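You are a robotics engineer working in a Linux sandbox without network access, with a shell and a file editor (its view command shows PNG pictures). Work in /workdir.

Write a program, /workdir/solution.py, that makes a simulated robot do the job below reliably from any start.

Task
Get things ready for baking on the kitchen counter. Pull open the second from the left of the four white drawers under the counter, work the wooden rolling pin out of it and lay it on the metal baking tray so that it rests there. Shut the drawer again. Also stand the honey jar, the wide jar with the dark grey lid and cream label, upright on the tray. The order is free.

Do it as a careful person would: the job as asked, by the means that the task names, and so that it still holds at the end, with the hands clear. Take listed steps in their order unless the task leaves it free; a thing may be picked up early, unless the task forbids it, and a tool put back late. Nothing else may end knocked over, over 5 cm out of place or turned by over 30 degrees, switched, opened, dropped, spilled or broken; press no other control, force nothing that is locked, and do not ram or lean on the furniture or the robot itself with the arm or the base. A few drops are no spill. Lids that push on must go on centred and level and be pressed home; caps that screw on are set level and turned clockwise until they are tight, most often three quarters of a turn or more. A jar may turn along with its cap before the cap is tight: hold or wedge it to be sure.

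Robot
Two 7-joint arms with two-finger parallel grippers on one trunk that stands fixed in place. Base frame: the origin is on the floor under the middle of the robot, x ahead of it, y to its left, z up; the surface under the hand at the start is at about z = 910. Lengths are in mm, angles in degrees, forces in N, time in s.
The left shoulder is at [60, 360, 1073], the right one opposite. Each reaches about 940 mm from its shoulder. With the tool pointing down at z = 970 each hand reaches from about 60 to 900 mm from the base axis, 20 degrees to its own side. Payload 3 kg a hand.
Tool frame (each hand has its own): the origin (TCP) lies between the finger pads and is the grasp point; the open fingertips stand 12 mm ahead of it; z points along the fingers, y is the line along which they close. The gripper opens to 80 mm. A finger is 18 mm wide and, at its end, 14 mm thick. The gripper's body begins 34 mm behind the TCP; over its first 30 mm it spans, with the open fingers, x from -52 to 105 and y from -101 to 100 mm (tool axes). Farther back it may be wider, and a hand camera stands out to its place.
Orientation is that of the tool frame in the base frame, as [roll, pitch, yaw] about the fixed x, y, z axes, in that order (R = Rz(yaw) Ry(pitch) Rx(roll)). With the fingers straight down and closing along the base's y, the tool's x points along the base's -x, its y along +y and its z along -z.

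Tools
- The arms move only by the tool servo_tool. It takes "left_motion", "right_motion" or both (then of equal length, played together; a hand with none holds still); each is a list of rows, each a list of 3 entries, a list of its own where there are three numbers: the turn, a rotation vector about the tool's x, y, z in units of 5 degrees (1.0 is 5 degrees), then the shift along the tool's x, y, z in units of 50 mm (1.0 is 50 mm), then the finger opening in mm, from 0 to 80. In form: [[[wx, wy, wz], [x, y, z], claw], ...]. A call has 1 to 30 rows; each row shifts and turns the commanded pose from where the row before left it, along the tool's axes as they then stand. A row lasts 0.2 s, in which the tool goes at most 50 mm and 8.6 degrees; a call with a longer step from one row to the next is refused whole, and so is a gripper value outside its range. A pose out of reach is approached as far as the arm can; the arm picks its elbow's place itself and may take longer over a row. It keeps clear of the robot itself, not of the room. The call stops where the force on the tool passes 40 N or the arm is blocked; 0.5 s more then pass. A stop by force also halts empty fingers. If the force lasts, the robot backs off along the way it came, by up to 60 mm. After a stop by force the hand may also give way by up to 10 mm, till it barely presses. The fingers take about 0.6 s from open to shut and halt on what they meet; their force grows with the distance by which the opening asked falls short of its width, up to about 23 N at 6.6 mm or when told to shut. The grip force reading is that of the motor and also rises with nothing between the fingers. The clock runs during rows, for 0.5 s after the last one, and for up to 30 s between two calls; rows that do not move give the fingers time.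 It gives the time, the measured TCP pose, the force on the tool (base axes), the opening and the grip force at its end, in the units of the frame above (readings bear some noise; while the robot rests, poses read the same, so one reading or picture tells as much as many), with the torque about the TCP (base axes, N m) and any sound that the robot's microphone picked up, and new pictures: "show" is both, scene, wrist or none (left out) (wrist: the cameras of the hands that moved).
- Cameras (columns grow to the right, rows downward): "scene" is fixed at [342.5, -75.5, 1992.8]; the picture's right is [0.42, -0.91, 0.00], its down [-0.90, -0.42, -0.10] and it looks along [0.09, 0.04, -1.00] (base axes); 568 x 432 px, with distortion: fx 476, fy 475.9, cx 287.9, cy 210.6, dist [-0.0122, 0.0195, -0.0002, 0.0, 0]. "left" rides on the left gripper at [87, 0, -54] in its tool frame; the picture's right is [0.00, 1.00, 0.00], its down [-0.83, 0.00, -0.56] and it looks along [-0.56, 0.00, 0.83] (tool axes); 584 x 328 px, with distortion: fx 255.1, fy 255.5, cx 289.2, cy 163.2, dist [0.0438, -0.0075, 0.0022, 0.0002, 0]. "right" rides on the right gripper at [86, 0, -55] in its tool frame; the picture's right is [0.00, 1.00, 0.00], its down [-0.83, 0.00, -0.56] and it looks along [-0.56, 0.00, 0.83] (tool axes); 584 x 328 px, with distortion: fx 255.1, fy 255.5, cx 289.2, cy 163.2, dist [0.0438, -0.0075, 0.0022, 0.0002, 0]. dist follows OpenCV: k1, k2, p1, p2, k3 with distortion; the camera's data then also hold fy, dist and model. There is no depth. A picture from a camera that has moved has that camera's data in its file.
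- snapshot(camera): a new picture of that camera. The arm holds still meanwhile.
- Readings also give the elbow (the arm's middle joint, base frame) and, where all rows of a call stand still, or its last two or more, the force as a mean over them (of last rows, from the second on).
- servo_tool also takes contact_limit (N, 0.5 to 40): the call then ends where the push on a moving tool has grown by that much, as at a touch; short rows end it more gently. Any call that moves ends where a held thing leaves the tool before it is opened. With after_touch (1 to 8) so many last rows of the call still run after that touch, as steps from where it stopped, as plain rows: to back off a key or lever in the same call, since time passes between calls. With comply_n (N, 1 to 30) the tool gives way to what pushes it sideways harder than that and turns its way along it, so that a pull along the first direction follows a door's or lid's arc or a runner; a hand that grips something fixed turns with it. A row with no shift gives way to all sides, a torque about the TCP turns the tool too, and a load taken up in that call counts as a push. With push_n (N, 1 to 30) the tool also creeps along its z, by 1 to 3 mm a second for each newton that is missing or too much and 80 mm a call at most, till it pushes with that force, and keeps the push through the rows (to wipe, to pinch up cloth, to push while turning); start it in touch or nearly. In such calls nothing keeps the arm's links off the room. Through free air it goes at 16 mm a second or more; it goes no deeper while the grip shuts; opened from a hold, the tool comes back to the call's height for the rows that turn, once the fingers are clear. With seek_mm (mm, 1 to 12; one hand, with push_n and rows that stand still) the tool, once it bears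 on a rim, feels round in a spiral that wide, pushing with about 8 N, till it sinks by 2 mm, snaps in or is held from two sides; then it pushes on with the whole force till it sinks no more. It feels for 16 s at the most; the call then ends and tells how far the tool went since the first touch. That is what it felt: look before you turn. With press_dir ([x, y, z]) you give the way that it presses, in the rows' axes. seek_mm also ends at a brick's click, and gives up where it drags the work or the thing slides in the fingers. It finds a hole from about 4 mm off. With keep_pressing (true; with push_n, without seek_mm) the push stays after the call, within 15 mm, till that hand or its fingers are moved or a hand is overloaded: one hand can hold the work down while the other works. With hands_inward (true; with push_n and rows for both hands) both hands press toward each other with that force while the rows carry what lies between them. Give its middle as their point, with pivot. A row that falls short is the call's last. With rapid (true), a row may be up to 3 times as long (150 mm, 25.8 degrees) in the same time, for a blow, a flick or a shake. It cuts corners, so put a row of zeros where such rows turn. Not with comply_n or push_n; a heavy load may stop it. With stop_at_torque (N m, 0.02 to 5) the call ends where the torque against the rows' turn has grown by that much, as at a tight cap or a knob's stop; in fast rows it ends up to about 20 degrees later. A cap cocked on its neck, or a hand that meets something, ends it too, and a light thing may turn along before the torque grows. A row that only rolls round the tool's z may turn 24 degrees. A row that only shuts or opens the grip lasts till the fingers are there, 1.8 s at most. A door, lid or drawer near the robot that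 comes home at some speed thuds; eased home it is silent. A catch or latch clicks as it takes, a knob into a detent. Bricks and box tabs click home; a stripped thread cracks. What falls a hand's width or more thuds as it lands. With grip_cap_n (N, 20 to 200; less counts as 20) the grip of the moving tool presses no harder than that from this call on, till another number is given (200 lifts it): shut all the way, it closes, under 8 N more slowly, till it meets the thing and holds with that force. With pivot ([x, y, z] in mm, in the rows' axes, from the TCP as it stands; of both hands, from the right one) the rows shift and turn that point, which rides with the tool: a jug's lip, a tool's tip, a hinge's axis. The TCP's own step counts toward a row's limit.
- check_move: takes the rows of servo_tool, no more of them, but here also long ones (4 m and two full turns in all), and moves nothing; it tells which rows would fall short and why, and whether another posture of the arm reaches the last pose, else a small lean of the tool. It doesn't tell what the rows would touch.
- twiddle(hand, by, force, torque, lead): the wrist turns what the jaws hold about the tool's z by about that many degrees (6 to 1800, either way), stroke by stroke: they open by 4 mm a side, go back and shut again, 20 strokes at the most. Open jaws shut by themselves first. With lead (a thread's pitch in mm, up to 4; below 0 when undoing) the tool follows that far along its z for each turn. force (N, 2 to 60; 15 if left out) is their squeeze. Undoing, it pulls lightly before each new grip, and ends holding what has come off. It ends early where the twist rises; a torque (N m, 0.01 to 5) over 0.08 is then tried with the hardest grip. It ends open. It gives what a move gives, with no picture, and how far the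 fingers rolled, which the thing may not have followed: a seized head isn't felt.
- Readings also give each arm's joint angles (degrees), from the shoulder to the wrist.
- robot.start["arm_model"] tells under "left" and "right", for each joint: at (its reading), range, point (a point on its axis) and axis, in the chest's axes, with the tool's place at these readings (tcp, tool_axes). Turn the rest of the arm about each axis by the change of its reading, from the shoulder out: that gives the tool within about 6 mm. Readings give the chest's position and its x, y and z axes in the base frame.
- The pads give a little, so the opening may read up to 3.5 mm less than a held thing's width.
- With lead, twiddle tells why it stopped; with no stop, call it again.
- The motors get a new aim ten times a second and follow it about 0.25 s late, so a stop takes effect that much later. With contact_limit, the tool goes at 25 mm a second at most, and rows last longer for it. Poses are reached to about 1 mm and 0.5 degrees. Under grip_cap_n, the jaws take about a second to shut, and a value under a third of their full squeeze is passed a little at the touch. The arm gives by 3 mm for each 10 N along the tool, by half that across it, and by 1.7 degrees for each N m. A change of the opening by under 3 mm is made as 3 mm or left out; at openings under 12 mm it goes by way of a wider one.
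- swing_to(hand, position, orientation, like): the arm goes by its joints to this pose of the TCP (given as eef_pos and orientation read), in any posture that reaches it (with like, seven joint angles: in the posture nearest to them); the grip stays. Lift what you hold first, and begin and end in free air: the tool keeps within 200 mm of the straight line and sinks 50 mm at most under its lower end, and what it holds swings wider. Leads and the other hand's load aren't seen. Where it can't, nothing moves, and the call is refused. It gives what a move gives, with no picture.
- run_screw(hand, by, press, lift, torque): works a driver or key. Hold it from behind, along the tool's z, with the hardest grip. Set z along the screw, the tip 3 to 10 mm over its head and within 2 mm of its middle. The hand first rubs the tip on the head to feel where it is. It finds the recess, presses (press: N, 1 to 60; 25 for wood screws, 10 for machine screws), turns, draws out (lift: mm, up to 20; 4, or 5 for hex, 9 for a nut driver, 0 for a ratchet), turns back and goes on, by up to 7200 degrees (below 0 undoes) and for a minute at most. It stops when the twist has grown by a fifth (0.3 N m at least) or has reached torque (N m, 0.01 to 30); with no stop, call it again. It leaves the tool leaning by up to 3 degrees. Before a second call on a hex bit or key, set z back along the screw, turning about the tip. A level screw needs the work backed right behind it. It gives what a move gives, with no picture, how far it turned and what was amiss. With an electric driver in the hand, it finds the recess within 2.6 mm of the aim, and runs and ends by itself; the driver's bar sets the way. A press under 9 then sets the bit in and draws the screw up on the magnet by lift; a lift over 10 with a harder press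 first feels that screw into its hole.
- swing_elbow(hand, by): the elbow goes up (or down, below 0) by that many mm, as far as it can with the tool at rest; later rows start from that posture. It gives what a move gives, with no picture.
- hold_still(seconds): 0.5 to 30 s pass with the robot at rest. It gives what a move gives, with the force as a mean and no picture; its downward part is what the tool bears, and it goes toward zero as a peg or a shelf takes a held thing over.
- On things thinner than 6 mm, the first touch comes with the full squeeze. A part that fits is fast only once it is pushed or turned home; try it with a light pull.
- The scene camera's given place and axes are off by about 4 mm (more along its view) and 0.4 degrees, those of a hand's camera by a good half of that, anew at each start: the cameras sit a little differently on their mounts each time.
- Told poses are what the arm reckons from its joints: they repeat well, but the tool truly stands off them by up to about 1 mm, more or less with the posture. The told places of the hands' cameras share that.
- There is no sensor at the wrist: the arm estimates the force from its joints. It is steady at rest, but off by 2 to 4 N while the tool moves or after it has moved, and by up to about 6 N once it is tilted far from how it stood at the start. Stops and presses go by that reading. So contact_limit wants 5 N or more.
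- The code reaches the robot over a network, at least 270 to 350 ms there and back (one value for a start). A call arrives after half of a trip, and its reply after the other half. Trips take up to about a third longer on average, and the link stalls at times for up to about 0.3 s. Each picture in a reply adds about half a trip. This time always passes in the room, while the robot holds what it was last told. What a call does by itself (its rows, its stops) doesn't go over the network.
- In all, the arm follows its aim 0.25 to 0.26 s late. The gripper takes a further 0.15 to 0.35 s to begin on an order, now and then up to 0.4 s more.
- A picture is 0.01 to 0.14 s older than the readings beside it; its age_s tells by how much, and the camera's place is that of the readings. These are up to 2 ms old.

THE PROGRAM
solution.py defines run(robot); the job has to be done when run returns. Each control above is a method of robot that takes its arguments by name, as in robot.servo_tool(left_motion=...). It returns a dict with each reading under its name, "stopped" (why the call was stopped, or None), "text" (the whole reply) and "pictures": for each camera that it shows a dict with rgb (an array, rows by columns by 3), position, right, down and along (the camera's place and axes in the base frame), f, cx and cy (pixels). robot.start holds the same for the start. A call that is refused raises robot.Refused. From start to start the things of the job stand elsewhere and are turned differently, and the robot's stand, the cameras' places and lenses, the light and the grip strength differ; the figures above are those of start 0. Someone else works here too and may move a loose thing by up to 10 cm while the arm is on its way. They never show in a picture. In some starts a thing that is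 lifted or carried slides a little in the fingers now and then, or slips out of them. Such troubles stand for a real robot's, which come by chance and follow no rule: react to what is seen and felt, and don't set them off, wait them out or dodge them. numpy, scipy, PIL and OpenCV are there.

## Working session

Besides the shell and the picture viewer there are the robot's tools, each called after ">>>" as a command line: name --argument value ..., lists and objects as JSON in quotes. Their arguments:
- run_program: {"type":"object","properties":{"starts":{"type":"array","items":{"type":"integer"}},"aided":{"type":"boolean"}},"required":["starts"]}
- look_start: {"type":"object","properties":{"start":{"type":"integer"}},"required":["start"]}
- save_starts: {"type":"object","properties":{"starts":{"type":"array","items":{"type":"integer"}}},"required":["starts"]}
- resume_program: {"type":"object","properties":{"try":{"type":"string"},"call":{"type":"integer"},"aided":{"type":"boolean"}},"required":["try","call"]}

Start 0 reads:
clock: 0.0
left_eef_pos: [574.0, 303.4, 1212.5]
left_orientation: [180.0, 0.0, 180.0]
left_contact_force: [0.0, 0.0, 0.0]
left_wrist_torque: [0.0, 0.0, 0.0]
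left_finger_gap: 80.1
left_gripper_force: 0.0
left_joint angles: [4.0, -8.2, 2.2, 107.0, 0.3, 81.1, 6.0]
left_elbow: [96.9, 354.0, 1397.0]
right_eef_pos: [580.3, -215.7, 1245.6]
right_orientation: [-180.0, 0.0, -180.0]
right_contact_force: [0.0, 0.0, 0.0]
right_wrist_torque: [0.0, 0.0, 0.0]
right_finger_gap: 80.1
right_gripper_force: 0.0
right_joint angles: [10.5, -3.4, 4.9, 96.9, 0.3, 86.5, 15.3]
right_elbow: [121.1, -342.1, 1392.8]
chest position: [-0.0, 0.0, 1073.0]
chest axes: [[1.0, 0.0, 0.0], [0.0, 1.0, 0.0], [0.0, 0.0, 1.0]]
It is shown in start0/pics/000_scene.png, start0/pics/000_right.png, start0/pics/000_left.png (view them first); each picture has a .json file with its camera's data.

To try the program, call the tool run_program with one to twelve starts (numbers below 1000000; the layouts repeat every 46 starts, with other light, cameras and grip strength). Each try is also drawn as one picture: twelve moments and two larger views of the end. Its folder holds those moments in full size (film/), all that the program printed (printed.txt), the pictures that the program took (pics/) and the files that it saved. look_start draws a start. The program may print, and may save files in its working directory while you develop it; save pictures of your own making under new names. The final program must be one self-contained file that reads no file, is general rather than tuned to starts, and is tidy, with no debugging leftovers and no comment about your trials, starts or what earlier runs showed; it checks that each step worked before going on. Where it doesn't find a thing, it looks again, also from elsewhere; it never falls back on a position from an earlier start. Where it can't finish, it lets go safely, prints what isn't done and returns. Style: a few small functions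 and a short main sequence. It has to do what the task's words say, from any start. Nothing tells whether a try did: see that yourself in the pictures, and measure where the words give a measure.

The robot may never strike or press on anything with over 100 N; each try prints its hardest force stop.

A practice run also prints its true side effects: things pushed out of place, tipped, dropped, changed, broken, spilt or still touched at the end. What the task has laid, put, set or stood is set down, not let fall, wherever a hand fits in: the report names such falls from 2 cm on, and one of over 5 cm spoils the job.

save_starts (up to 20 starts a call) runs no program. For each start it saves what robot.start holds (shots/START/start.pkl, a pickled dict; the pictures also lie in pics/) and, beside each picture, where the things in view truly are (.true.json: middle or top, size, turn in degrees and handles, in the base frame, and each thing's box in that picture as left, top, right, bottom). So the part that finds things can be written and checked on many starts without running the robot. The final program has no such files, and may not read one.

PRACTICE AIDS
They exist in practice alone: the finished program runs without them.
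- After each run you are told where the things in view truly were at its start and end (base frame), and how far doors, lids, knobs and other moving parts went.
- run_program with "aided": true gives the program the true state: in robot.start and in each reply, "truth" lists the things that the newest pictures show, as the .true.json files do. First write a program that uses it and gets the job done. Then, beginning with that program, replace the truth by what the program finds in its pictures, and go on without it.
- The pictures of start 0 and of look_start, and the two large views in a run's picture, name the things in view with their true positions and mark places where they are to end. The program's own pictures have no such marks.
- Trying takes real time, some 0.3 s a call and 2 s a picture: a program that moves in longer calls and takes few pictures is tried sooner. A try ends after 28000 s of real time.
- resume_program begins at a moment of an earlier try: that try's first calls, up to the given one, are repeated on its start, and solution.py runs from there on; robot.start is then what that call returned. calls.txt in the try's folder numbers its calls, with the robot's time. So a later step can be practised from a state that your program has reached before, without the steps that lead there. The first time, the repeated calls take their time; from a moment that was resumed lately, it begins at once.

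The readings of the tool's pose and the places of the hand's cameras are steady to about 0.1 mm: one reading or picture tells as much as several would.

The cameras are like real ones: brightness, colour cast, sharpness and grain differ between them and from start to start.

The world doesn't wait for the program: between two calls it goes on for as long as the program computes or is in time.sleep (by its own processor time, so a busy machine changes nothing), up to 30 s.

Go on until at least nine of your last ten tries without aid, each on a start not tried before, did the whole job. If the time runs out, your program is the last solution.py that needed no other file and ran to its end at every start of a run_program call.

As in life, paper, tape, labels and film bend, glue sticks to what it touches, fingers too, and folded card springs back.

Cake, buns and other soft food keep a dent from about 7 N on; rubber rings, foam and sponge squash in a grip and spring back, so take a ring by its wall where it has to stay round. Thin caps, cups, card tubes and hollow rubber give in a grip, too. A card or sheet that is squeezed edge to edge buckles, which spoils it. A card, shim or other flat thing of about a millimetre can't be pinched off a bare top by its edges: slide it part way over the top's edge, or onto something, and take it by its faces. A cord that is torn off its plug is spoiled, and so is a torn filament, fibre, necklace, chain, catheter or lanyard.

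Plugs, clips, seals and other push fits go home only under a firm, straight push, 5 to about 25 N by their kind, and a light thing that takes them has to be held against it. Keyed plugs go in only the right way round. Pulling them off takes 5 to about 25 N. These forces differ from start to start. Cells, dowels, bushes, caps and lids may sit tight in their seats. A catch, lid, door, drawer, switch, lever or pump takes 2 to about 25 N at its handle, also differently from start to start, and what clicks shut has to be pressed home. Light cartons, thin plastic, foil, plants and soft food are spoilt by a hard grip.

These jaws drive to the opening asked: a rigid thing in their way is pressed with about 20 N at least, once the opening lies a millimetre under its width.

```bash
cd /workdir; ls -laR . | head -50; cat start0/pics/*.json; nproc; python3 -c "import cv2, scipy, numpy; print(cv2.__version__, scipy.__version__, numpy.__version__)"; pip list 2>/dev/null | head -50
```

```text
.:
total 16
drwxr-xr-x  4 agent agent 4096 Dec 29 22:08 .
drwxr-xr-x 22 root  root  4096 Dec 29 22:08 ..
drwxr-xr-x  2 agent agent 4096 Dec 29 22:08 pics
drwxr-xr-x  3 agent agent 4096 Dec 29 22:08 start0

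./pics:
total 8
drwxr-xr-x 2 agent agent 4096 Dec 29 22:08 .
drwxr-xr-x 4 agent agent 4096 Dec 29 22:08 ..

./start0:
total 12
drwxr-xr-x 3 agent agent 4096 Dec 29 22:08 .
drwxr-xr-x 4 agent agent 4096 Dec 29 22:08 ..
drwxr-xr-x 2 agent agent 4096 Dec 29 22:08 pics

./start0/pics:
total 904
drwxr-xr-x 2 agent agent   4096 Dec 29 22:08 .
drwxr-xr-x 3 agent agent   4096 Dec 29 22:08 ..
-rw-r--r-- 1 agent agent    269 Jan  1  1970 000_left.json
-rw-r--r-- 1 agent agent 270892 Jan  1  1970 000_left.png
-rw-r--r-- 1 agent agent    269 Jan  1  1970 000_right.json
-rw-r--r-- 1 agent agent 289517 Jan  1  1970 000_right.png
-rw-r--r-- 1 agent agent    272 Jan  1  1970 000_scene.json
-rw-r--r-- 1 agent agent 339131 Jan  1  1970 000_scene.png
{"position": [487.6, 303.4, 1265.8], "right": [-0.0007, 1.0, 0.0011], "down": [0.8274, -0.0, 0.5615], "along": [0.5615, 0.0013, -0.8274], "f": 255.1, "cx": 289.2, "cy": 163.2, "fy": 255.5, "dist": [0.0438, -0.0075, 0.0022, 0.0002, 0], "model": "radial", "age_s": 0.053}{"position": [495.3, -216.8, 1300.3], "right": [-0.0013, 1.0, 0.0018], "down": [0.8273, 0.0, 0.5618], "along": [0.5618, 0.0022, -0.8273], "f": 255.1, "cx": 289.2, "cy": 163.2, "fy": 255.5, "dist": [0.0438, -0.0075, 0.0022, 0.0002, 0], "model": "radial", "age_s": 0.024}{"position": [342.5, -75.5, 1992.8], "right": [0.4237, -0.9058, 0.0], "down": [-0.9015, -0.4217, -0.0978], "along": [0.0886, 0.0414, -0.9952], "f": 476.0, "cx": 287.9, "cy": 210.6, "fy": 475.9, "dist": [-0.0122, 0.0195, -0.0002, 0.0, 0], "model": "radial", "age_s": 0.071}2
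4.12.0 1.16.1 2.3.5
```

View /workdir/start0/pics/000_scene.png

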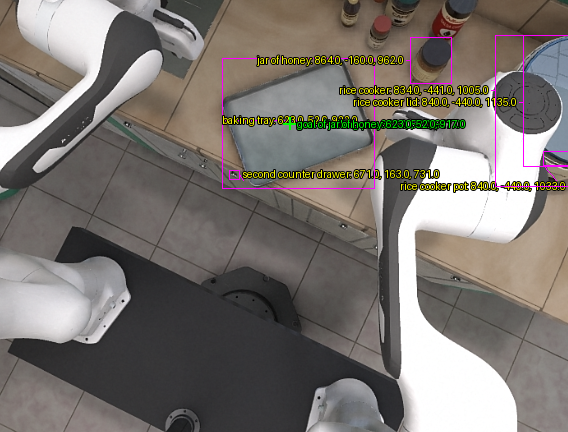

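View /workdir/start0/pics/000_right.png

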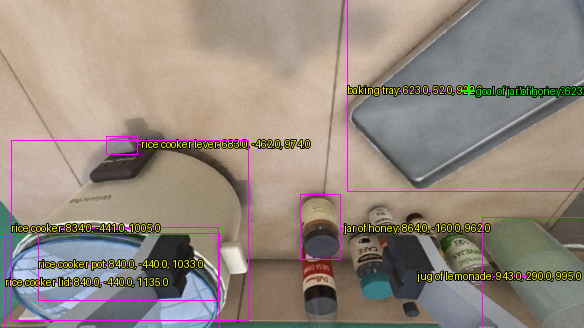

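View /workdir/start0/pics/000_left.png

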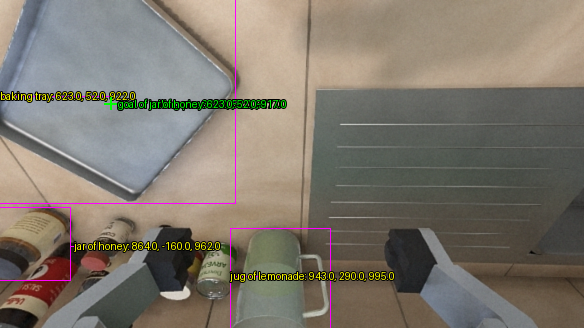

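>>> save_starts --starts '[0,1,2,3,4,5,6,7,8,9,10,11,12,13,14,15,16,17,18,19]'

```text
shots/0: start.pkl, pics/000_scene.true.json, pics/000_right.true.json, pics/000_left.true.json
shots/1: start.pkl, pics/000_scene.true.json, pics/000_right.true.json, pics/000_left.true.json
shots/2: start.pkl, pics/000_scene.true.json, pics/000_right.true.json, pics/000_left.true.json
shots/3: start.pkl, pics/000_scene.true.json, pics/000_right.true.json, pics/000_left.true.json
shots/4: start.pkl, pics/000_scene.true.json, pics/000_right.true.json, pics/000_left.true.json
shots/5: start.pkl, pics/000_scene.true.json, pics/000_right.true.json, pics/000_left.true.json
shots/6: start.pkl, pics/000_scene.true.json, pics/000_right.true.json, pics/000_left.true.json
shots/7: start.pkl, pics/000_scene.true.json, pics/000_right.true.json, pics/000_left.true.json
shots/8: start.pkl, pics/000_scene.true.json, pics/000_right.true.json, pics/000_left.true.json
shots/9: start.pkl, pics/000_scene.true.json, pics/000_right.true.json, pics/000_left.true.json
shots/10: start.pkl, pics/000_scene.true.json, pics/000_right.true.json, pics/000_left.true.json
shots/11: start.pkl, pics/000_scene.true.json, pics/000_right.true.json, pics/000_left.true.json
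shots/12: start.pkl, pics/000_scene.true.json, pics/000_right.true.json, pics/000_left.true.json
shots/13: start.pkl, pics/000_scene.true.json, pics/000_right.true.json, pics/000_left.true.json
shots/14: start.pkl, pics/000_scene.true.json, pics/000_right.true.json, pics/000_left.true.json
shots/15: start.pkl, pics/000_scene.true.json, pics/000_right.true.json, pics/000_left.true.json
shots/16: start.pkl, pics/000_scene.true.json, pics/000_right.true.json, pics/000_left.true.json
shots/17: start.pkl, pics/000_scene.true.json, pics/000_right.true.json, pics/000_left.true.json
shots/18: start.pkl, pics/000_scene.true.json, pics/000_right.true.json, pics/000_left.true.json
shots/19: start.pkl, pics/000_scene.true.json, pics/000_right.true.json, pics/000_left.true.json
```

```bash
cd /workdir; ls shots/0 shots/0/pics; cat shots/0/pics/*.true.json; python3 -c "
import pickle
d=pickle.load(open('shots/0/start.pkl','rb'))
for k,v in d.items():
    if k=='pictures':
        for c,p in v.items(): print(c,{a:(b if a!='rgb' else b.shape) for a,b in p.items()})
    else: print(k,repr(v))
"
```

```text
shots/0:
pics
start.pkl

shots/0/pics:
000_left.json
000_left.png
000_left.true.json
000_right.json
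000_right.png
000_right.true.json
000_scene.json
000_scene.png
000_scene.true.json
{"time_s": 0.0, "things": [{"name": "second counter drawer", "centre": [671.0, 163.0, 731.0], "handles": [[468.0, 163.0, 760.0]], "moves": "slides", "axis": [-1.0, 0.0, 0.0], "now": 0.0, "shut_open": [0.0, 370.0]}, {"name": "baking tray", "centre": [623.0, 52.0, 922.0], "size": [300.0, 220.0, 25.0], "yaw": -44.0, "tilt": 0, "foot_top_z": [910.0, 935.0], "box": [-15, -6, 235, 203]}, {"name": "jar of honey", "centre": [864.0, -160.0, 962.0], "size": [68.0, 68.0, 105.0], "yaw": 19.0, "tilt": 0, "foot_top_z": [910.0, 1015.0], "box": [-15, 207, 70, 280]}, {"name": "rice cooker lid", "centre": [840.0, -440.0, 1135.0], "size": [250.0, 250.0, 58.0], "yaw": -90.0, "tilt": 0, "foot_top_z": [1106.0, 1164.0], "handles": [[840.0, -440.0, 1158.0]]}, {"name": "rice cooker lever", "centre": [683.0, -462.0, 974.0], "moves": "slides", "axis": [0.0, 0.0, -1.0], "now": -0.0, "shut_open": [0.0, 16.0]}, {"name": "rice cooker pot", "centre": [840.0, -440.0, 1033.0], "size": [252.0, 252.0, 161.0], "yaw": -90.0, "tilt": 0, "foot_top_z": [952.0, 1113.0]}, {"name": "rice cooker", "centre": [834.0, -441.0, 1005.0], "size": [316.0, 280.0, 190.0], "yaw": -82.0, "tilt": 0, "foot_top_z": [910.0, 1100.0]}, {"name": "jug of lemonade", "centre": [943.0, 290.0, 995.0], "size": [166.0, 118.0, 170.0], "yaw": 110.0, "tilt": 0, "foot_top_z": [910.0, 1080.0], "box": [230, 228, 330, 329]}]}{"time_s": 0.0, "things": [{"name": "second counter drawer", "centre": [671.0, 163.0, 731.0], "handles": [[468.0, 163.0, 760.0]], "moves": "slides", "axis": [-1.0, 0.0, 0.0], "now": 0.0, "shut_open": [0.0, 370.0]}, {"name": "baking tray", "centre": [623.0, 52.0, 922.0], "size": [300.0, 220.0, 25.0], "yaw": -44.0, "tilt": 0, "foot_top_z": [910.0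, 935.0], "box": [347, -7, 593, 191]}, {"name": "jar of honey", "centre": [864.0, -160.0, 962.0], "size": [68.0, 68.0, 105.0], "yaw": 19.0, "tilt": 0, "foot_top_z": [910.0, 1015.0], "box": [300, 194, 340, 259]}, {"name": "rice cooker lid", "centre": [840.0, -440.0, 1135.0], "size": [250.0, 250.0, 58.0], "yaw": -90.0, "tilt": 0, "foot_top_z": [1106.0, 1164.0], "handles": [[840.0, -440.0, 1158.0]], "box": [5, 233, 219, 335]}, {"name": "rice cooker lever", "centre": [683.0, -462.0, 974.0], "moves": "slides", "axis": [0.0, 0.0, -1.0], "now": -0.0, "shut_open": [0.0, 16.0], "box": [106, 136, 137, 154]}, {"name": "rice cooker pot", "centre": [840.0, -440.0, 1033.0], "size": [252.0, 252.0, 161.0], "yaw": -90.0, "tilt": 0, "foot_top_z": [952.0, 1113.0], "box": [38, 227, 218, 300]}, {"name": "rice cooker", "centre": [834.0, -441.0, 1005.0], "size": [316.0, 280.0, 190.0], "yaw": -82.0, "tilt": 0, "foot_top_z": [910.0, 1100.0], "box": [11, 140, 248, 320]}, {"name": "jug of lemonade", "centre": [943.0, 290.0, 995.0], "size": [166.0, 118.0, 170.0], "yaw": 110.0, "tilt": 0, "foot_top_z": [910.0, 1080.0], "box": [482, 217, 595, 336]}]}{"time_s": 0.0, "things": [{"name": "second counter drawer", "centre": [671.0, 163.0, 731.0], "handles": [[468.0, 163.0, 760.0]], "moves": "slides", "axis": [-1.0, 0.0, 0.0], "now": 0.0, "shut_open": [0.0, 370.0], "box": [229, 170, 239, 179]}, {"name": "baking tray", "centre": [623.0, 52.0, 922.0], "size": [300.0, 220.0, 25.0], "yaw": -44.0, "tilt": 0, "foot_top_z": [910.0, 935.0], "box": [222, 58, 374, 188]}, {"name": "jar of honey", "centre": [864.0, -160.0, 962.0], "size": [68.0, 68.0, 105.0], "yaw": 19.0, "tilt": 0, "foot_top_z": [910.0, 1015.0], "box": [410, 37, 451, 83]}, {"name": "rice cooker lid", "centre": [840.0, -440.0, 1135.0], "size": [250.0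, 250.0, 58.0], "yaw": -90.0, "tilt": 0, "foot_top_z": [1106.0, 1164.0], "handles": [[840.0, -440.0, 1158.0]], "box": [523, 35, 581, 166]}, {"name": "rice cooker lever", "centre": [683.0, -462.0, 974.0], "moves": "slides", "axis": [0.0, 0.0, -1.0], "now": -0.0, "shut_open": [0.0, 16.0]}, {"name": "rice cooker pot", "centre": [840.0, -440.0, 1033.0], "size": [252.0, 252.0, 161.0], "yaw": -90.0, "tilt": 0, "foot_top_z": [952.0, 1113.0], "box": [543, 151, 570, 165]}, {"name": "rice cooker", "centre": [834.0, -441.0, 1005.0], "size": [316.0, 280.0, 190.0], "yaw": -82.0, "tilt": 0, "foot_top_z": [910.0, 1100.0], "box": [495, 35, 581, 186]}, {"name": "jug of lemonade", "centre": [943.0, 290.0, 995.0], "size": [166.0, 118.0, 170.0], "yaw": 110.0, "tilt": 0, "foot_top_z": [910.0, 1080.0]}]}stopped None
text 'clock: 0.0\nleft_eef_pos: [574.0, 303.4, 1212.5]\nleft_orientation: [180.0, 0.0, 180.0]\nleft_contact_force: [0.0, 0.0, 0.0]\nleft_wrist_torque: [0.0, 0.0, 0.0]\nleft_finger_gap: 80.1\nleft_gripper_force: 0.0\nleft_joint angles: [4.0, -8.2, 2.2, 107.0, 0.3, 81.1, 6.0]\nleft_elbow: [96.9, 354.0, 1397.0]\nright_eef_pos: [580.3, -215.7, 1245.6]\nright_orientation: [-180.0, 0.0, -180.0]\nright_contact_force: [0.0, 0.0, 0.0]\nright_wrist_torque: [0.0, 0.0, 0.0]\nright_finger_gap: 80.1\nright_gripper_force: 0.0\nright_joint angles: [10.5, -3.4, 4.9, 96.9, 0.3, 86.5, 15.3]\nright_elbow: [121.1, -342.1, 1392.8]\nchest position: [-0.0, 0.0, 1073.0]\nchest axes: [[1.0, 0.0, 0.0], [0.0, 1.0, 0.0], [0.0, 0.0, 1.0]]'
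clock 0.0
left_eef_pos [574.0, 303.4, 1212.5]
left_orientation [180.0, 0.0, 180.0]
left_contact_force [0.0, 0.0, 0.0]
left_wrist_torque [0.0, 0.0, 0.0]
left_finger_gap 80.1
left_gripper_force 0.0
left_joint angles [4.0, -8.2, 2.2, 107.0, 0.3, 81.1, 6.0]
left_elbow [96.9, 354.0, 1397.0]
right_eef_pos [580.3, -215.7, 1245.6]
right_orientation [-180.0, 0.0, -180.0]
right_contact_force [0.0, 0.0, 0.0]
right_wrist_torque [0.0, 0.0, 0.0]
right_finger_gap 80.1
right_gripper_force 0.0
right_joint angles [10.5, -3.4, 4.9, 96.9, 0.3, 86.5, 15.3]
right_elbow [121.1, -342.1, 1392.8]
chest position [-0.0, 0.0, 1073.0]
chest axes [[1.0, 0.0, 0.0], [0.0, 1.0, 0.0], [0.0, 0.0, 1.0]]
scene {'position': array([ 342.5,  -75.5, 1992.8]), 'right': array([ 0.4237, -0.9058,  0.    ]), 'down': array([-0.9015, -0.4217, -0.0978]), 'along': array([ 0.0886,  0.0414, -0.9952]), 'f': 476.0, 'cx': 287.9, 'cy': 210.6, 'fy': 475.9, 'dist': array([-0.0122,  0.0195, -0.0002,  0.    ,  0.    ]), 'model': 'radial', 'age_s': 0.071, 'rgb': (432, 568, 3)}
right {'position': array([ 495.3, -216.8, 1300.3]), 'right': array([-0.0013,  1.    ,  0.0018]), 'down': array([0.8273, 0.    , 0.5618]), 'along': array([ 0.5618,  0.0022, -0.8273]), 'f': 255.1, 'cx': 289.2, 'cy': 163.2, 'fy': 255.5, 'dist': array([ 0.0438, -0.0075,  0.0022,  0.0002,  0.    ]), 'model': 'radial', 'age_s': 0.024, 'rgb': (328, 584, 3)}
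left {'position': array([ 487.6,  303.4, 1265.8]), 'right': array([-7.0e-04,  1.0e+00,  1.1e-03]), 'down': array([ 0.8274, -0.    ,  0.5615]), 'along': array([ 0.5615,  0.0013, -0.8274]), 'f': 255.1, 'cx': 289.2, 'cy': 163.2, 'fy': 255.5, 'dist': array([ 0.0438, -0.0075,  0.0022,  0.0002,  0.    ]), 'model': 'radial', 'age_s': 0.053, 'rgb': (328, 584, 3)}
arm_model {'left': {'at': [3.96, -8.15, 2.15, 107.03, 0.31, 81.1, 6.04], 'range': [[-164.0, 164.0], [-99.0, 99.0], [-164.0, 164.0], [6.0, 174.0], [-164.0, 164.0], [-33.0, 179.0], [-209.0, 119.0]], 'point': [[60.0, 360.0, 0.0], [60.0, 360.0, 0.0], [15.3, 363.1, 312.8], [96.5, 354.4, 324.5], [486.4, 312.7, 346.7], [486.4, 312.7, 346.7], [573.9, 303.4, 239.7]], 'axis': [[0.0, 0.0, -1.0], [0.069, 0.9976, 0.0], [0.1414, -0.0098, -0.9899], [0.1061, 0.9943, 0.0053], [-0.9825, 0.104, 0.1545], [0.1052, 0.9945, 0.0], [-0.0002, 0.0, 1.0]], 'slides': [False, False, False, False, False, False, False], 'tcp': [574.0, 303.4, 139.7], 'tool_axes': [[-1.0, 0.0001, -0.0002], [0.0001, 1.0, 0.0], [0.0002, 0.0, -1.0]]}, 'right': {'at': [10.45, -3.44, 4.85, 96.89, 0.32, 86.52, 15.26], 'range': [[-164.0, 164.0], [-99.0, 99.0], [-164.0, 164.0], [6.0, 174.0], [-164.0, 164.0], [-33.0, 179.0], [-209.0, 119.0]], 'point': [[60.0, -360.0, 0.0], [60.0, -360.0, 0.0], [41.3, -363.4, 315.4], [120.8, -341.7, 320.4], [495.2, -239.0, 379.6], [495.2, -239.0, 379.6], [580.1, -215.7, 272.6]], 'axis': [[0.0, 0.0, 1.0], [-0.1814, 0.9834, 0.0], [-0.0591, -0.0109, 0.9982], [-0.2638, 0.9646, -0.0051], [0.9629, 0.263, -0.0603], [-0.2635, 0.9647, 0.0006], [0.0003, 0.0007, -1.0]], 'slides': [False, False, False, False, False, False, False], 'tcp': [580.2, -215.6, 172.6], 'tool_axes': [[-1.0, -0.0004, -0.0003], [-0.0004, 1.0, 0.0007], [0.0003, 0.0007, -1.0]]}}
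```

>>> save_starts --starts '[20,21,22,23,24,25,26,27,28,29,30,31,32,33,34,35]'

```text
shots/20: start.pkl, pics/000_scene.true.json, pics/000_right.true.json, pics/000_left.true.json
shots/21: start.pkl, pics/000_scene.true.json, pics/000_right.true.json, pics/000_left.true.json
shots/22: start.pkl, pics/000_scene.true.json, pics/000_right.true.json, pics/000_left.true.json
shots/23: start.pkl, pics/000_scene.true.json, pics/000_right.true.json, pics/000_left.true.json
shots/24: start.pkl, pics/000_scene.true.json, pics/000_right.true.json, pics/000_left.true.json
shots/25: start.pkl, pics/000_scene.true.json, pics/000_right.true.json, pics/000_left.true.json
shots/26: start.pkl, pics/000_scene.true.json, pics/000_right.true.json, pics/000_left.true.json
shots/27: start.pkl, pics/000_scene.true.json, pics/000_right.true.json, pics/000_left.true.json
shots/28: start.pkl, pics/000_scene.true.json, pics/000_right.true.json, pics/000_left.true.json
shots/29: start.pkl, pics/000_scene.true.json, pics/000_right.true.json, pics/000_left.true.json
shots/30: start.pkl, pics/000_scene.true.json, pics/000_right.true.json, pics/000_left.true.json
shots/31: start.pkl, pics/000_scene.true.json, pics/000_right.true.json, pics/000_left.true.json
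shots/32: start.pkl, pics/000_scene.true.json, pics/000_right.true.json, pics/000_left.true.json
shots/33: start.pkl, pics/000_scene.true.json, pics/000_right.true.json, pics/000_left.true.json
shots/34: start.pkl, pics/000_scene.true.json, pics/000_right.true.json, pics/000_left.true.json
shots/35: start.pkl, pics/000_scene.true.json, pics/000_right.true.json, pics/000_left.true.json
```

```bash
cd /workdir; cat > lst.py <<'E'
import json,glob,pickle,sys,os
for s in sorted(int(x) for x in os.listdir('shots')):
    T={}
    for f in glob.glob(f'shots/{s}/pics/*.true.json'):
        for t in json.load(open(f))['things']: T[t['name']]=t
    d=pickle.load(open(f'shots/{s}/start.pkl','rb'))
    print(s,'L',d['left_eef_pos'],'R',d['right_eef_pos'],'cam',d['pictures']['scene']['position'], d['chest position'])
    for n,t in T.items():
        if 'rice cooker ' in n: continue
        print('    ',n,t['centre'],t.get('size'),t.get('yaw'),t.get('handles',''),t.get('axis',''),t.get('shut_open',''))
E
python3 lst.py
```

```text
0 L [574.0, 303.4, 1212.5] R [580.3, -215.7, 1245.6] cam [ 342.5  -75.5 1992.8] [-0.0, 0.0, 1073.0]
     second counter drawer [671.0, 163.0, 731.0] None None [[468.0, 163.0, 760.0]] [-1.0, 0.0, 0.0] [0.0, 370.0]
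     baking tray [623.0, 52.0, 922.0] [300.0, 220.0, 25.0] -44.0   
     jar of honey [864.0, -160.0, 962.0] [68.0, 68.0, 105.0] 19.0   
     rice cooker [834.0, -441.0, 1005.0] [316.0, 280.0, 190.0] -82.0   
     jug of lemonade [943.0, 290.0, 995.0] [166.0, 118.0, 170.0] 110.0   
1 L [552.2, 401.7, 1239.1] R [602.6, -130.0, 1197.1] cam [ 748.5 -859.2 1920.8] [-0.1, -0.0, 1072.7]
     second counter drawer [748.0, 271.0, 731.0] None None [[605.0, 128.0, 760.0]] [-0.71, -0.71, 0.0] [0.0, 370.0]
     baking tray [810.0, 75.0, 922.0] [300.0, 220.0, 25.0] -49.0   
     jar of honey [916.0, 319.0, 962.0] [68.0, 68.0, 105.0] 48.0   
     jug of lemonade [850.0, 554.0, 995.0] [166.0, 118.0, 170.0] 155.0   
2 L [646.3, 171.6, 1161.8] R [508.5, -266.6, 1172.8] cam [  116.5 -1141.9  1682.5] [0.1, 0.0, 1072.9]
     second counter drawer [771.0, 112.0, 731.0] None None [[568.0, 112.0, 760.0]] [-1.0, 0.0, 0.0] [0.0, 370.0]
     baking tray [701.0, -179.0, 922.0] [300.0, 220.0, 25.0] -1.0   
     jar of honey [961.0, -218.0, 962.0] [68.0, 68.0, 105.0] -19.0   
     jug of lemonade [1043.0, 240.0, 995.0] [166.0, 118.0, 170.0] 110.0   
     bottle of vanilla essence [1000.0, 0.0, 965.0] [38.0, 38.0, 110.0] -75.0   
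3 L [572.8, 271.8, 1169.8] R [571.9, -195.4, 1237.3] cam [ 538.7  797.7 2075.6] [0.0, 0.1, 1073.0]
     second counter drawer [721.0, 162.0, 731.0] None None [[518.0, 162.0, 760.0]] [-1.0, 0.0, 0.0] [0.0, 370.0]
     baking tray [668.0, 54.0, 922.0] [300.0, 220.0, 25.0] 99.0   
     jar of honey [881.0, -136.0, 962.0] [68.0, 68.0, 105.0] 160.0   
4 L [500.5, 185.1, 1227.1] R [528.4, -317.4, 1192.0] cam [ 286.9 1132.  2254.2] [-0.0, 0.1, 1073.0]
     second counter drawer [721.0, 113.0, 731.0] None None [[518.0, 112.0, 760.0]] [-1.0, 0.0, 0.0] [0.0, 370.0]
     baking tray [652.0, -116.0, 922.0] [300.0, 220.0, 25.0] -58.0   
     jar of honey [892.0, -237.0, 962.0] [68.0, 68.0, 105.0] 87.0   
     rice cooker [884.0, -491.0, 1005.0] [316.0, 280.0, 190.0] -82.0   
5 L [618.0, 323.9, 1239.4] R [500.9, -220.4, 1213.1] cam [ 143.5 -971.  1787.6] [0.0, 0.0, 1073.2]
     second counter drawer [771.0, 112.0, 731.0] None None [[568.0, 112.0, 760.0]] [-1.0, 0.0, 0.0] [0.0, 370.0]
     baking tray [738.0, 16.0, 922.0] [300.0, 220.0, 25.0] 154.0   
     jar of honey [919.0, -210.0, 962.0] [68.0, 68.0, 105.0] 128.0   
6 L [500.7, 221.2, 1147.8] R [569.9, -150.4, 1209.8] cam [ -183.3 -1325.2  1856.5] [0.1, -0.0, 1072.9]
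     second counter drawer [771.0, 162.0, 731.0] None None [[568.0, 162.0, 760.0]] [-1.0, 0.0, 0.0] [0.0, 370.0]
     baking tray [740.0, 80.0, 922.0] [300.0, 220.0, 25.0] 118.0   
     jar of honey [933.0, -201.0, 962.0] [68.0, 68.0, 105.0] 151.0   
7 L [516.1, -22.9, 1252.9] R [369.3, -416.5, 1158.9] cam [ 986.9  325.3 2007.6] [-0.1, 0.0, 1072.9]
     second counter drawer [660.0, -430.0, 731.0] None None [[517.0, -287.0, 760.0]] [-0.71, 0.71, 0.0] [0.0, 370.0]
     baking tray [588.0, -491.0, 922.0] [300.0, 220.0, 25.0] -138.0   
     jar of honey [530.0, -802.0, 962.0] [68.0, 68.0, 105.0] 152.0   
8 L [649.4, 241.2, 1200.1] R [568.8, -202.1, 1187.0] cam [ 275.3 -615.9 1767.1] [-0.0, 0.0, 1072.8]
     second counter drawer [671.0, 112.0, 731.0] None None [[468.0, 112.0, 760.0]] [-1.0, 0.0, 0.0] [0.0, 370.0]
     baking tray [622.0, -84.0, 922.0] [300.0, 220.0, 25.0] -75.0   
     jar of honey [853.0, -182.0, 962.0] [68.0, 68.0, 105.0] 78.0   
     jug of lemonade [943.0, 240.0, 995.0] [166.0, 118.0, 170.0] 110.0   
     cumin jar [880.0, -80.0, 955.0] [42.0, 42.0, 90.0] -75.0   
     bottle of vanilla essence [900.0, 0.0, 965.0] [38.0, 38.0, 110.0] -75.0   
     tin of peas [970.0, 105.0, 952.0] [66.0, 66.0, 85.0] -75.0   
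     bottle of soy sauce [960.0, -210.0, 1027.0] [60.0, 60.0, 235.0] -75.0   
     rice cooker [834.0, -491.0, 1005.0] [316.0, 280.0, 190.0] -82.0   
9 L [530.2, 194.3, 1233.0] R [539.2, -308.7, 1170.5] cam [ 432.   714.6 1590.3] [-0.0, -0.2, 1072.7]
     second counter drawer [671.0, 112.0, 731.0] None None [[468.0, 112.0, 760.0]] [-1.0, 0.0, 0.0] [0.0, 370.0]
     baking tray [571.0, -122.0, 922.0] [300.0, 220.0, 25.0] 82.0   
     jar of honey [854.0, -202.0, 962.0] [68.0, 68.0, 105.0] 79.0   
     rice cooker [834.0, -491.0, 1005.0] [316.0, 280.0, 190.0] -82.0   
10 L [553.8, 297.8, 1196.8] R [570.9, -185.2, 1206.2] cam [ 322.  -687.3 1601.2] [-0.0, 0.0, 1073.1]
     second counter drawer [721.0, 162.0, 731.0] None None [[518.0, 162.0, 760.0]] [-1.0, 0.0, 0.0] [0.0, 370.0]
     baking tray [659.0, -23.0, 922.0] [300.0, 220.0, 25.0] 91.0   
     jar of honey [832.0, 18.0, 962.0] [68.0, 68.0, 105.0] 3.0   
11 L [514.6, 255.0, 1166.0] R [555.4, -184.1, 1194.2] cam [ 497.1  704.9 1686. ] [-0.1, 0.1, 1072.9]
     second counter drawer [771.0, 162.0, 731.0] None None [[568.0, 162.0, 760.0]] [-1.0, 0.0, 0.0] [0.0, 370.0]
     baking tray [757.0, 74.0, 922.0] [300.0, 220.0, 25.0] -172.0   
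     jar of honey [941.0, -203.0, 962.0] [68.0, 68.0, 105.0] 127.0   
12 L [478.2, 226.3, 1215.9] R [467.5, -131.5, 1230.3] cam [ 185.6 -571.6 1743. ] [-0.0, -0.0, 1072.8]
     second counter drawer [771.0, 113.0, 731.0] None None [[568.0, 112.0, 760.0]] [-1.0, 0.0, 0.0] [0.0, 370.0]
     baking tray [755.0, 6.0, 922.0] [300.0, 220.0, 25.0] 146.0   
     jar of honey [937.0, -244.0, 962.0] [68.0, 68.0, 105.0] -91.0   
13 L [620.5, 216.3, 1147.5] R [656.6, -231.4, 1154.2] cam [ 414.6 -798.4 1585.4] [-0.1, 0.0, 1072.9]
     second counter drawer [771.0, 113.0, 731.0] None None [[568.0, 112.0, 760.0]] [-1.0, 0.0, 0.0] [0.0, 370.0]
     baking tray [720.0, -38.0, 922.0] [300.0, 220.0, 25.0] 125.0   
     jar of honey [968.0, -231.0, 962.0] [68.0, 68.0, 105.0] -83.0   
     cumin jar [980.0, -80.0, 955.0] [42.0, 42.0, 90.0] -75.0   
     rice cooker [934.0, -491.0, 1005.0] [316.0, 280.0, 190.0] -82.0   
     bottle of soy sauce [1060.0, -210.0, 1027.0] [60.0, 60.0, 235.0] -75.0   
     third counter drawer [771.0, -202.0, 731.0] None None [[568.0, -202.0, 760.0]] [-1.0, 0.0, 0.0] [0.0, 370.0]
14 L [521.2, 319.8, 1194.4] R [549.0, -201.3, 1229.5] cam [ 610.4  643.7 1794.8] [0.1, -0.1, 1073.0]
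     second counter drawer [771.0, 162.0, 731.0] None None [[568.0, 162.0, 760.0]] [-1.0, 0.0, 0.0] [0.0, 370.0]
     baking tray [703.0, 16.0, 922.0] [300.0, 220.0, 25.0] -127.0   
     jar of honey [947.0, -124.0, 962.0] [68.0, 68.0, 105.0] 147.0   
15 L [530.0, 92.1, 1217.1] R [539.0, -276.9, 1164.5] cam [ 412.3 -894.4 1617.8] [0.2, -0.2, 1073.0]
     second counter drawer [771.0, 13.0, 731.0] None None [[568.0, 13.0, 760.0]] [-1.0, 0.0, 0.0] [0.0, 370.0]
     baking tray [727.0, -157.0, 922.0] [300.0, 220.0, 25.0] -140.0   
     jar of honey [980.0, -260.0, 962.0] [68.0, 68.0, 105.0] -75.0   
16 L [625.5, 266.6, 1245.8] R [600.7, -203.1, 1188.7] cam [  41.6 -990.5 1747.9] [-0.1, -0.1, 1073.0]
     second counter drawer [721.0, 163.0, 731.0] None None [[518.0, 163.0, 760.0]] [-1.0, 0.0, 0.0] [0.0, 370.0]
     baking tray [682.0, -10.0, 922.0] [300.0, 220.0, 25.0] -13.0   
     jar of honey [908.0, -173.0, 962.0] [68.0, 68.0, 105.0] -2.0   
     rice cooker [884.0, -441.0, 1005.0] [316.0, 280.0, 190.0] -82.0   
     cumin jar [930.0, -30.0, 955.0] [42.0, 42.0, 90.0] -75.0   
     bottle of soy sauce [1010.0, -160.0, 1027.0] [60.0, 60.0, 235.0] -75.0   
17 L [484.5, -27.9, 1243.5] R [420.3, -458.6, 1161.6] cam [ 653.2  414.8 1638.2] [0.1, -0.0, 1072.8]
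     second counter drawer [660.0, -430.0, 731.0] None None [[517.0, -287.0, 760.0]] [-0.71, 0.71, 0.0] [0.0, 370.0]
     baking tray [509.0, -505.0, 922.0] [300.0, 220.0, 25.0] 57.0   
     jar of honey [586.0, -763.0, 962.0] [68.0, 68.0, 105.0] 42.0   
     cumin jar [672.0, -714.0, 955.0] [42.0, 42.0, 90.0] -120.0   
     bottle of vanilla essence [743.0, -672.0, 965.0] [38.0, 38.0, 110.0] -120.0   
18 L [423.1, 299.6, 1244.0] R [524.8, -94.1, 1245.5] cam [ 300.4 -671.6 1650.6] [0.0, -0.0, 1072.9]
     second counter drawer [721.0, 212.0, 731.0] None None [[518.0, 212.0, 760.0]] [-1.0, 0.0, 0.0] [0.0, 370.0]
     baking tray [738.0, 6.0, 922.0] [300.0, 220.0, 25.0] -91.0   
     jar of honey [907.0, -83.0, 962.0] [68.0, 68.0, 105.0] 71.0   
19 L [578.0, 229.2, 1205.3] R [506.7, -138.5, 1237.3] cam [ 385.6 -800.3 1569.5] [-0.1, 0.2, 1073.1]
     second counter drawer [721.0, 162.0, 731.0] None None [[518.0, 162.0, 760.0]] [-1.0, 0.0, 0.0] [0.0, 370.0]
     baking tray [638.0, -66.0, 922.0] [300.0, 220.0, 25.0] -81.0   
     jar of honey [879.0, -182.0, 962.0] [68.0, 68.0, 105.0] 17.0   
20 L [545.7, 270.7, 1157.3] R [582.8, -223.3, 1167.1] cam [ 450.3 -838.  1486.5] [-0.1, -0.2, 1072.9]
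     second counter drawer [721.0, 162.0, 731.0] None None [[518.0, 162.0, 760.0]] [-1.0, 0.0, 0.0] [0.0, 370.0]
     baking tray [732.0, 22.0, 922.0] [300.0, 220.0, 25.0] -89.0   
     jar of honey [895.0, -202.0, 962.0] [68.0, 68.0, 105.0] 22.0   
     rice cooker [884.0, -441.0, 1005.0] [316.0, 280.0, 190.0] -82.0   
21 L [506.9, 175.2, 1221.7] R [483.4, -254.9, 1233.3] cam [   65.4 -1108.6  1680.8] [-0.2, -0.2, 1073.1]
     second counter drawer [771.0, 112.0, 731.0] None None [[568.0, 112.0, 760.0]] [-1.0, 0.0, 0.0] [0.0, 370.0]
     baking tray [740.0, -91.0, 922.0] [300.0, 220.0, 25.0] 5.0   
     jar of honey [968.0, -196.0, 962.0] [68.0, 68.0, 105.0] -170.0   
22 L [501.0, 263.6, 1162.3] R [510.4, -172.6, 1237.7] cam [ 387.3 -819.3 2079.4] [0.1, 0.1, 1072.9]
     second counter drawer [721.0, 112.0, 731.0] None None [[518.0, 112.0, 760.0]] [-1.0, 0.0, 0.0] [0.0, 370.0]
     baking tray [660.0, -117.0, 922.0] [300.0, 220.0, 25.0] 130.0   
     jar of honey [930.0, -160.0, 962.0] [68.0, 68.0, 105.0] -75.0   
23 L [502.1, 166.3, 1171.4] R [575.2, -285.3, 1178.8] cam [   31.1 -1079.4  1701. ] [-0.1, 0.2, 1073.0]
     second counter drawer [771.0, 113.0, 731.0] None None [[568.0, 112.0, 760.0]] [-1.0, 0.0, 0.0] [0.0, 370.0]
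     baking tray [700.0, -64.0, 922.0] [300.0, 220.0, 25.0] 121.0   
     jar of honey [963.0, -169.0, 962.0] [68.0, 68.0, 105.0] -11.0   
24 L [575.4, 335.5, 1213.5] R [544.2, -92.9, 1181.2] cam [  101.6 -1293.3  2005.3] [-0.0, 0.0, 1073.0]
     second counter drawer [721.0, 163.0, 731.0] None None [[518.0, 163.0, 760.0]] [-1.0, 0.0, 0.0] [0.0, 370.0]
     baking tray [660.0, 73.0, 922.0] [300.0, 220.0, 25.0] -101.0   
     jar of honey [907.0, -133.0, 962.0] [68.0, 68.0, 105.0] -61.0   
25 L [596.1, 324.3, 1161.2] R [593.7, -261.7, 1193.7] cam [ 366.8 -650.2 1688.4] [0.2, 0.0, 1073.2]
     second counter drawer [671.0, 163.0, 731.0] None None [[468.0, 163.0, 760.0]] [-1.0, 0.0, 0.0] [0.0, 370.0]
     baking tray [665.0, -84.0, 922.0] [300.0, 220.0, 25.0] -93.0   
     jar of honey [846.0, -152.0, 962.0] [68.0, 68.0, 105.0] -130.0   
     rice cooker [834.0, -441.0, 1005.0] [316.0, 280.0, 190.0] -82.0   
     jug of lemonade [943.0, 290.0, 995.0] [166.0, 118.0, 170.0] 110.0   
     bottle of soy sauce [960.0, -160.0, 1027.0] [60.0, 60.0, 235.0] -75.0   
     cumin jar [880.0, -30.0, 955.0] [42.0, 42.0, 90.0] -75.0   
26 L [626.2, 166.7, 1167.6] R [537.4, -290.9, 1152.5] cam [ 145.9  -13.8 1934.5] [0.2, -0.1, 1073.1]
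     second counter drawer [671.0, 13.0, 731.0] None None [[468.0, 13.0, 760.0]] [-1.0, 0.0, 0.0] [0.0, 370.0]
     baking tray [634.0, -102.0, 922.0] [300.0, 220.0, 25.0] 155.0   
     jar of honey [870.0, -298.0, 962.0] [68.0, 68.0, 105.0] 171.0   
     jug of lemonade [943.0, 140.0, 995.0] [166.0, 118.0, 170.0] 110.0   
     cumin jar [880.0, -180.0, 955.0] [42.0, 42.0, 90.0] -75.0   
     tin of peas [970.0, 5.0, 952.0] [66.0, 66.0, 85.0] -75.0   
     bottle of vanilla essence [900.0, -100.0, 965.0] [38.0, 38.0, 110.0] -75.0   
     third counter drawer [671.0, -302.0, 731.0] None None [[468.0, -302.0, 760.0]] [-1.0, 0.0, 0.0] [0.0, 370.0]
     bottle of soy sauce [960.0, -310.0, 1027.0] [60.0, 60.0, 235.0] -75.0   
27 L [530.8, 183.5, 1184.7] R [484.4, -195.7, 1247.1] cam [ 390.7 -814.9 1537. ] [0.0, -0.3, 1072.9]
     second counter drawer [771.0, 112.0, 731.0] None None [[568.0, 112.0, 760.0]] [-1.0, 0.0, 0.0] [0.0, 370.0]
     baking tray [698.0, -69.0, 922.0] [300.0, 220.0, 25.0] 172.0   
     jar of honey [922.0, -165.0, 962.0] [68.0, 68.0, 105.0] 104.0   
28 L [419.9, 347.9, 1193.8] R [653.8, -130.0, 1198.4] cam [ 252.3 -762.6 1497.6] [0.1, 0.0, 1073.0]
     second counter drawer [721.0, 212.0, 731.0] None None [[518.0, 212.0, 760.0]] [-1.0, 0.0, 0.0] [0.0, 370.0]
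     baking tray [690.0, 106.0, 922.0] [300.0, 220.0, 25.0] 113.0   
     jar of honey [900.0, -156.0, 962.0] [68.0, 68.0, 105.0] -119.0   
     cumin jar [930.0, 20.0, 955.0] [42.0, 42.0, 90.0] -75.0   
     bottle of soy sauce [1010.0, -110.0, 1027.0] [60.0, 60.0, 235.0] -75.0   
     rice cooker [884.0, -391.0, 1005.0] [316.0, 280.0, 190.0] -82.0   
     jar of instant coffee [1010.0, 0.0, 972.0] [66.0, 66.0, 125.0] -75.0   
     bottle of vanilla essence [950.0, 100.0, 965.0] [38.0, 38.0, 110.0] -75.0   
29 L [422.2, 572.3, 1160.6] R [528.1, -371.7, 1168.1] cam [ 547.1 -837.1 1563. ] [0.0, -0.1, 1073.1]
     second counter drawer [721.0, -38.0, 731.0] None None [[518.0, -38.0, 760.0]] [-1.0, 0.0, 0.0] [0.0, 370.0]
     baking tray [693.0, -199.0, 922.0] [300.0, 220.0, 25.0] -23.0   
     jar of honey [930.0, -310.0, 962.0] [68.0, 68.0, 105.0] -75.0   
30 L [547.4, 324.0, 1168.3] R [611.7, -71.8, 1181.1] cam [ 440.8  780.8 1685.1] [-0.1, 0.1, 1073.0]
     second counter drawer [721.0, 212.0, 731.0] None None [[518.0, 212.0, 760.0]] [-1.0, 0.0, 0.0] [0.0, 370.0]
     baking tray [693.0, 107.0, 922.0] [300.0, 220.0, 25.0] 167.0   
     jar of honey [826.0, -103.0, 962.0] [68.0, 68.0, 105.0] -133.0   
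     cumin jar [930.0, 20.0, 955.0] [42.0, 42.0, 90.0] -75.0   
     bottle of soy sauce [1010.0, -110.0, 1027.0] [60.0, 60.0, 235.0] -75.0   
     bottle of vanilla essence [950.0, 100.0, 965.0] [38.0, 38.0, 110.0] -75.0   
31 L [536.2, 310.3, 1148.6] R [617.7, -180.2, 1187.4] cam [  90.7 -679.9 1538.2] [-0.0, 0.1, 1073.0]
     second counter drawer [771.0, 112.0, 731.0] None None [[568.0, 112.0, 760.0]] [-1.0, 0.0, 0.0] [0.0, 370.0]
     baking tray [763.0, 24.0, 922.0] [300.0, 220.0, 25.0] -171.0   
     jar of honey [964.0, -242.0, 962.0] [68.0, 68.0, 105.0] 87.0   
     cumin jar [980.0, -80.0, 955.0] [42.0, 42.0, 90.0] -75.0   
32 L [464.4, 259.0, 1164.4] R [517.7, -197.2, 1186.4] cam [ 313.1  651.6 1754.7] [0.1, -0.2, 1073.0]
     second counter drawer [721.0, 212.0, 731.0] None None [[518.0, 212.0, 760.0]] [-1.0, 0.0, 0.0] [0.0, 370.0]
     baking tray [669.0, -3.0, 922.0] [300.0, 220.0, 25.0] -177.0   
     jar of honey [875.0, -107.0, 962.0] [68.0, 68.0, 105.0] 8.0   
33 L [333.3, -42.1, 1154.2] R [374.6, -580.0, 1156.6] cam [ 829.2  200.  1730.7] [-0.2, -0.0, 1073.1]
     second counter drawer [660.0, -359.0, 731.0] None None [[517.0, -216.0, 760.0]] [-0.71, 0.71, 0.0] [0.0, 370.0]
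     baking tray [521.0, -380.0, 922.0] [300.0, 220.0, 25.0] 140.0   
     jar of honey [567.0, -686.0, 962.0] [68.0, 68.0, 105.0] 147.0   
     cumin jar [672.0, -643.0, 955.0] [42.0, 42.0, 90.0] -120.0   
     rice cooker [349.0, -901.0, 1005.0] [316.0, 280.0, 190.0] -127.0   
     bottle of soy sauce [637.0, -792.0, 1027.0] [60.0, 60.0, 235.0] -120.0   
     jar of instant coffee [714.0, -714.0, 972.0] [66.0, 66.0, 125.0] -120.0   
     bottle of vanilla essence [743.0, -601.0, 965.0] [38.0, 38.0, 110.0] -120.0   
     third counter drawer [437.0, -582.0, 731.0] None None [[294.0, -439.0, 760.0]] [-0.71, 0.71, 0.0] [0.0, 370.0]
34 L [485.1, 292.0, 1185.3] R [668.4, -163.4, 1165.6] cam [ 255.2 -729.  1577.9] [0.3, -0.0, 1073.2]
     second counter drawer [721.0, 162.0, 731.0] None None [[518.0, 162.0, 760.0]] [-1.0, 0.0, 0.0] [0.0, 370.0]
     baking tray [730.0, 73.0, 922.0] [300.0, 220.0, 25.0] -176.0   
     jar of honey [914.0, -159.0, 962.0] [68.0, 68.0, 105.0] 65.0   
     cumin jar [930.0, -30.0, 955.0] [42.0, 42.0, 90.0] -75.0   
     bottle of soy sauce [1010.0, -160.0, 1027.0] [60.0, 60.0, 235.0] -75.0   
     rice cooker [884.0, -441.0, 1005.0] [316.0, 280.0, 190.0] -82.0   
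     jar of instant coffee [1010.0, -50.0, 972.0] [66.0, 66.0, 125.0] -75.0   
     bottle of vanilla essence [950.0, 50.0, 965.0] [38.0, 38.0, 110.0] -75.0   
     third counter drawer [721.0, -153.0, 731.0] None None [[518.0, -153.0, 760.0]] [-1.0, 0.0, 0.0] [0.0, 370.0]
35 L [625.6, 269.3, 1184.0] R [503.3, -198.7, 1206.7] cam [ 222.5 -801.4 1508.3] [0.1, -0.1, 1073.0]
     second counter drawer [771.0, 112.0, 731.0] None None [[568.0, 112.0, 760.0]] [-1.0, 0.0, 0.0] [0.0, 370.0]
     baking tray [746.0, 3.0, 922.0] [300.0, 220.0, 25.0] -127.0   
     jar of honey [958.0, -254.0, 962.0] [68.0, 68.0, 105.0] -78.0   
```

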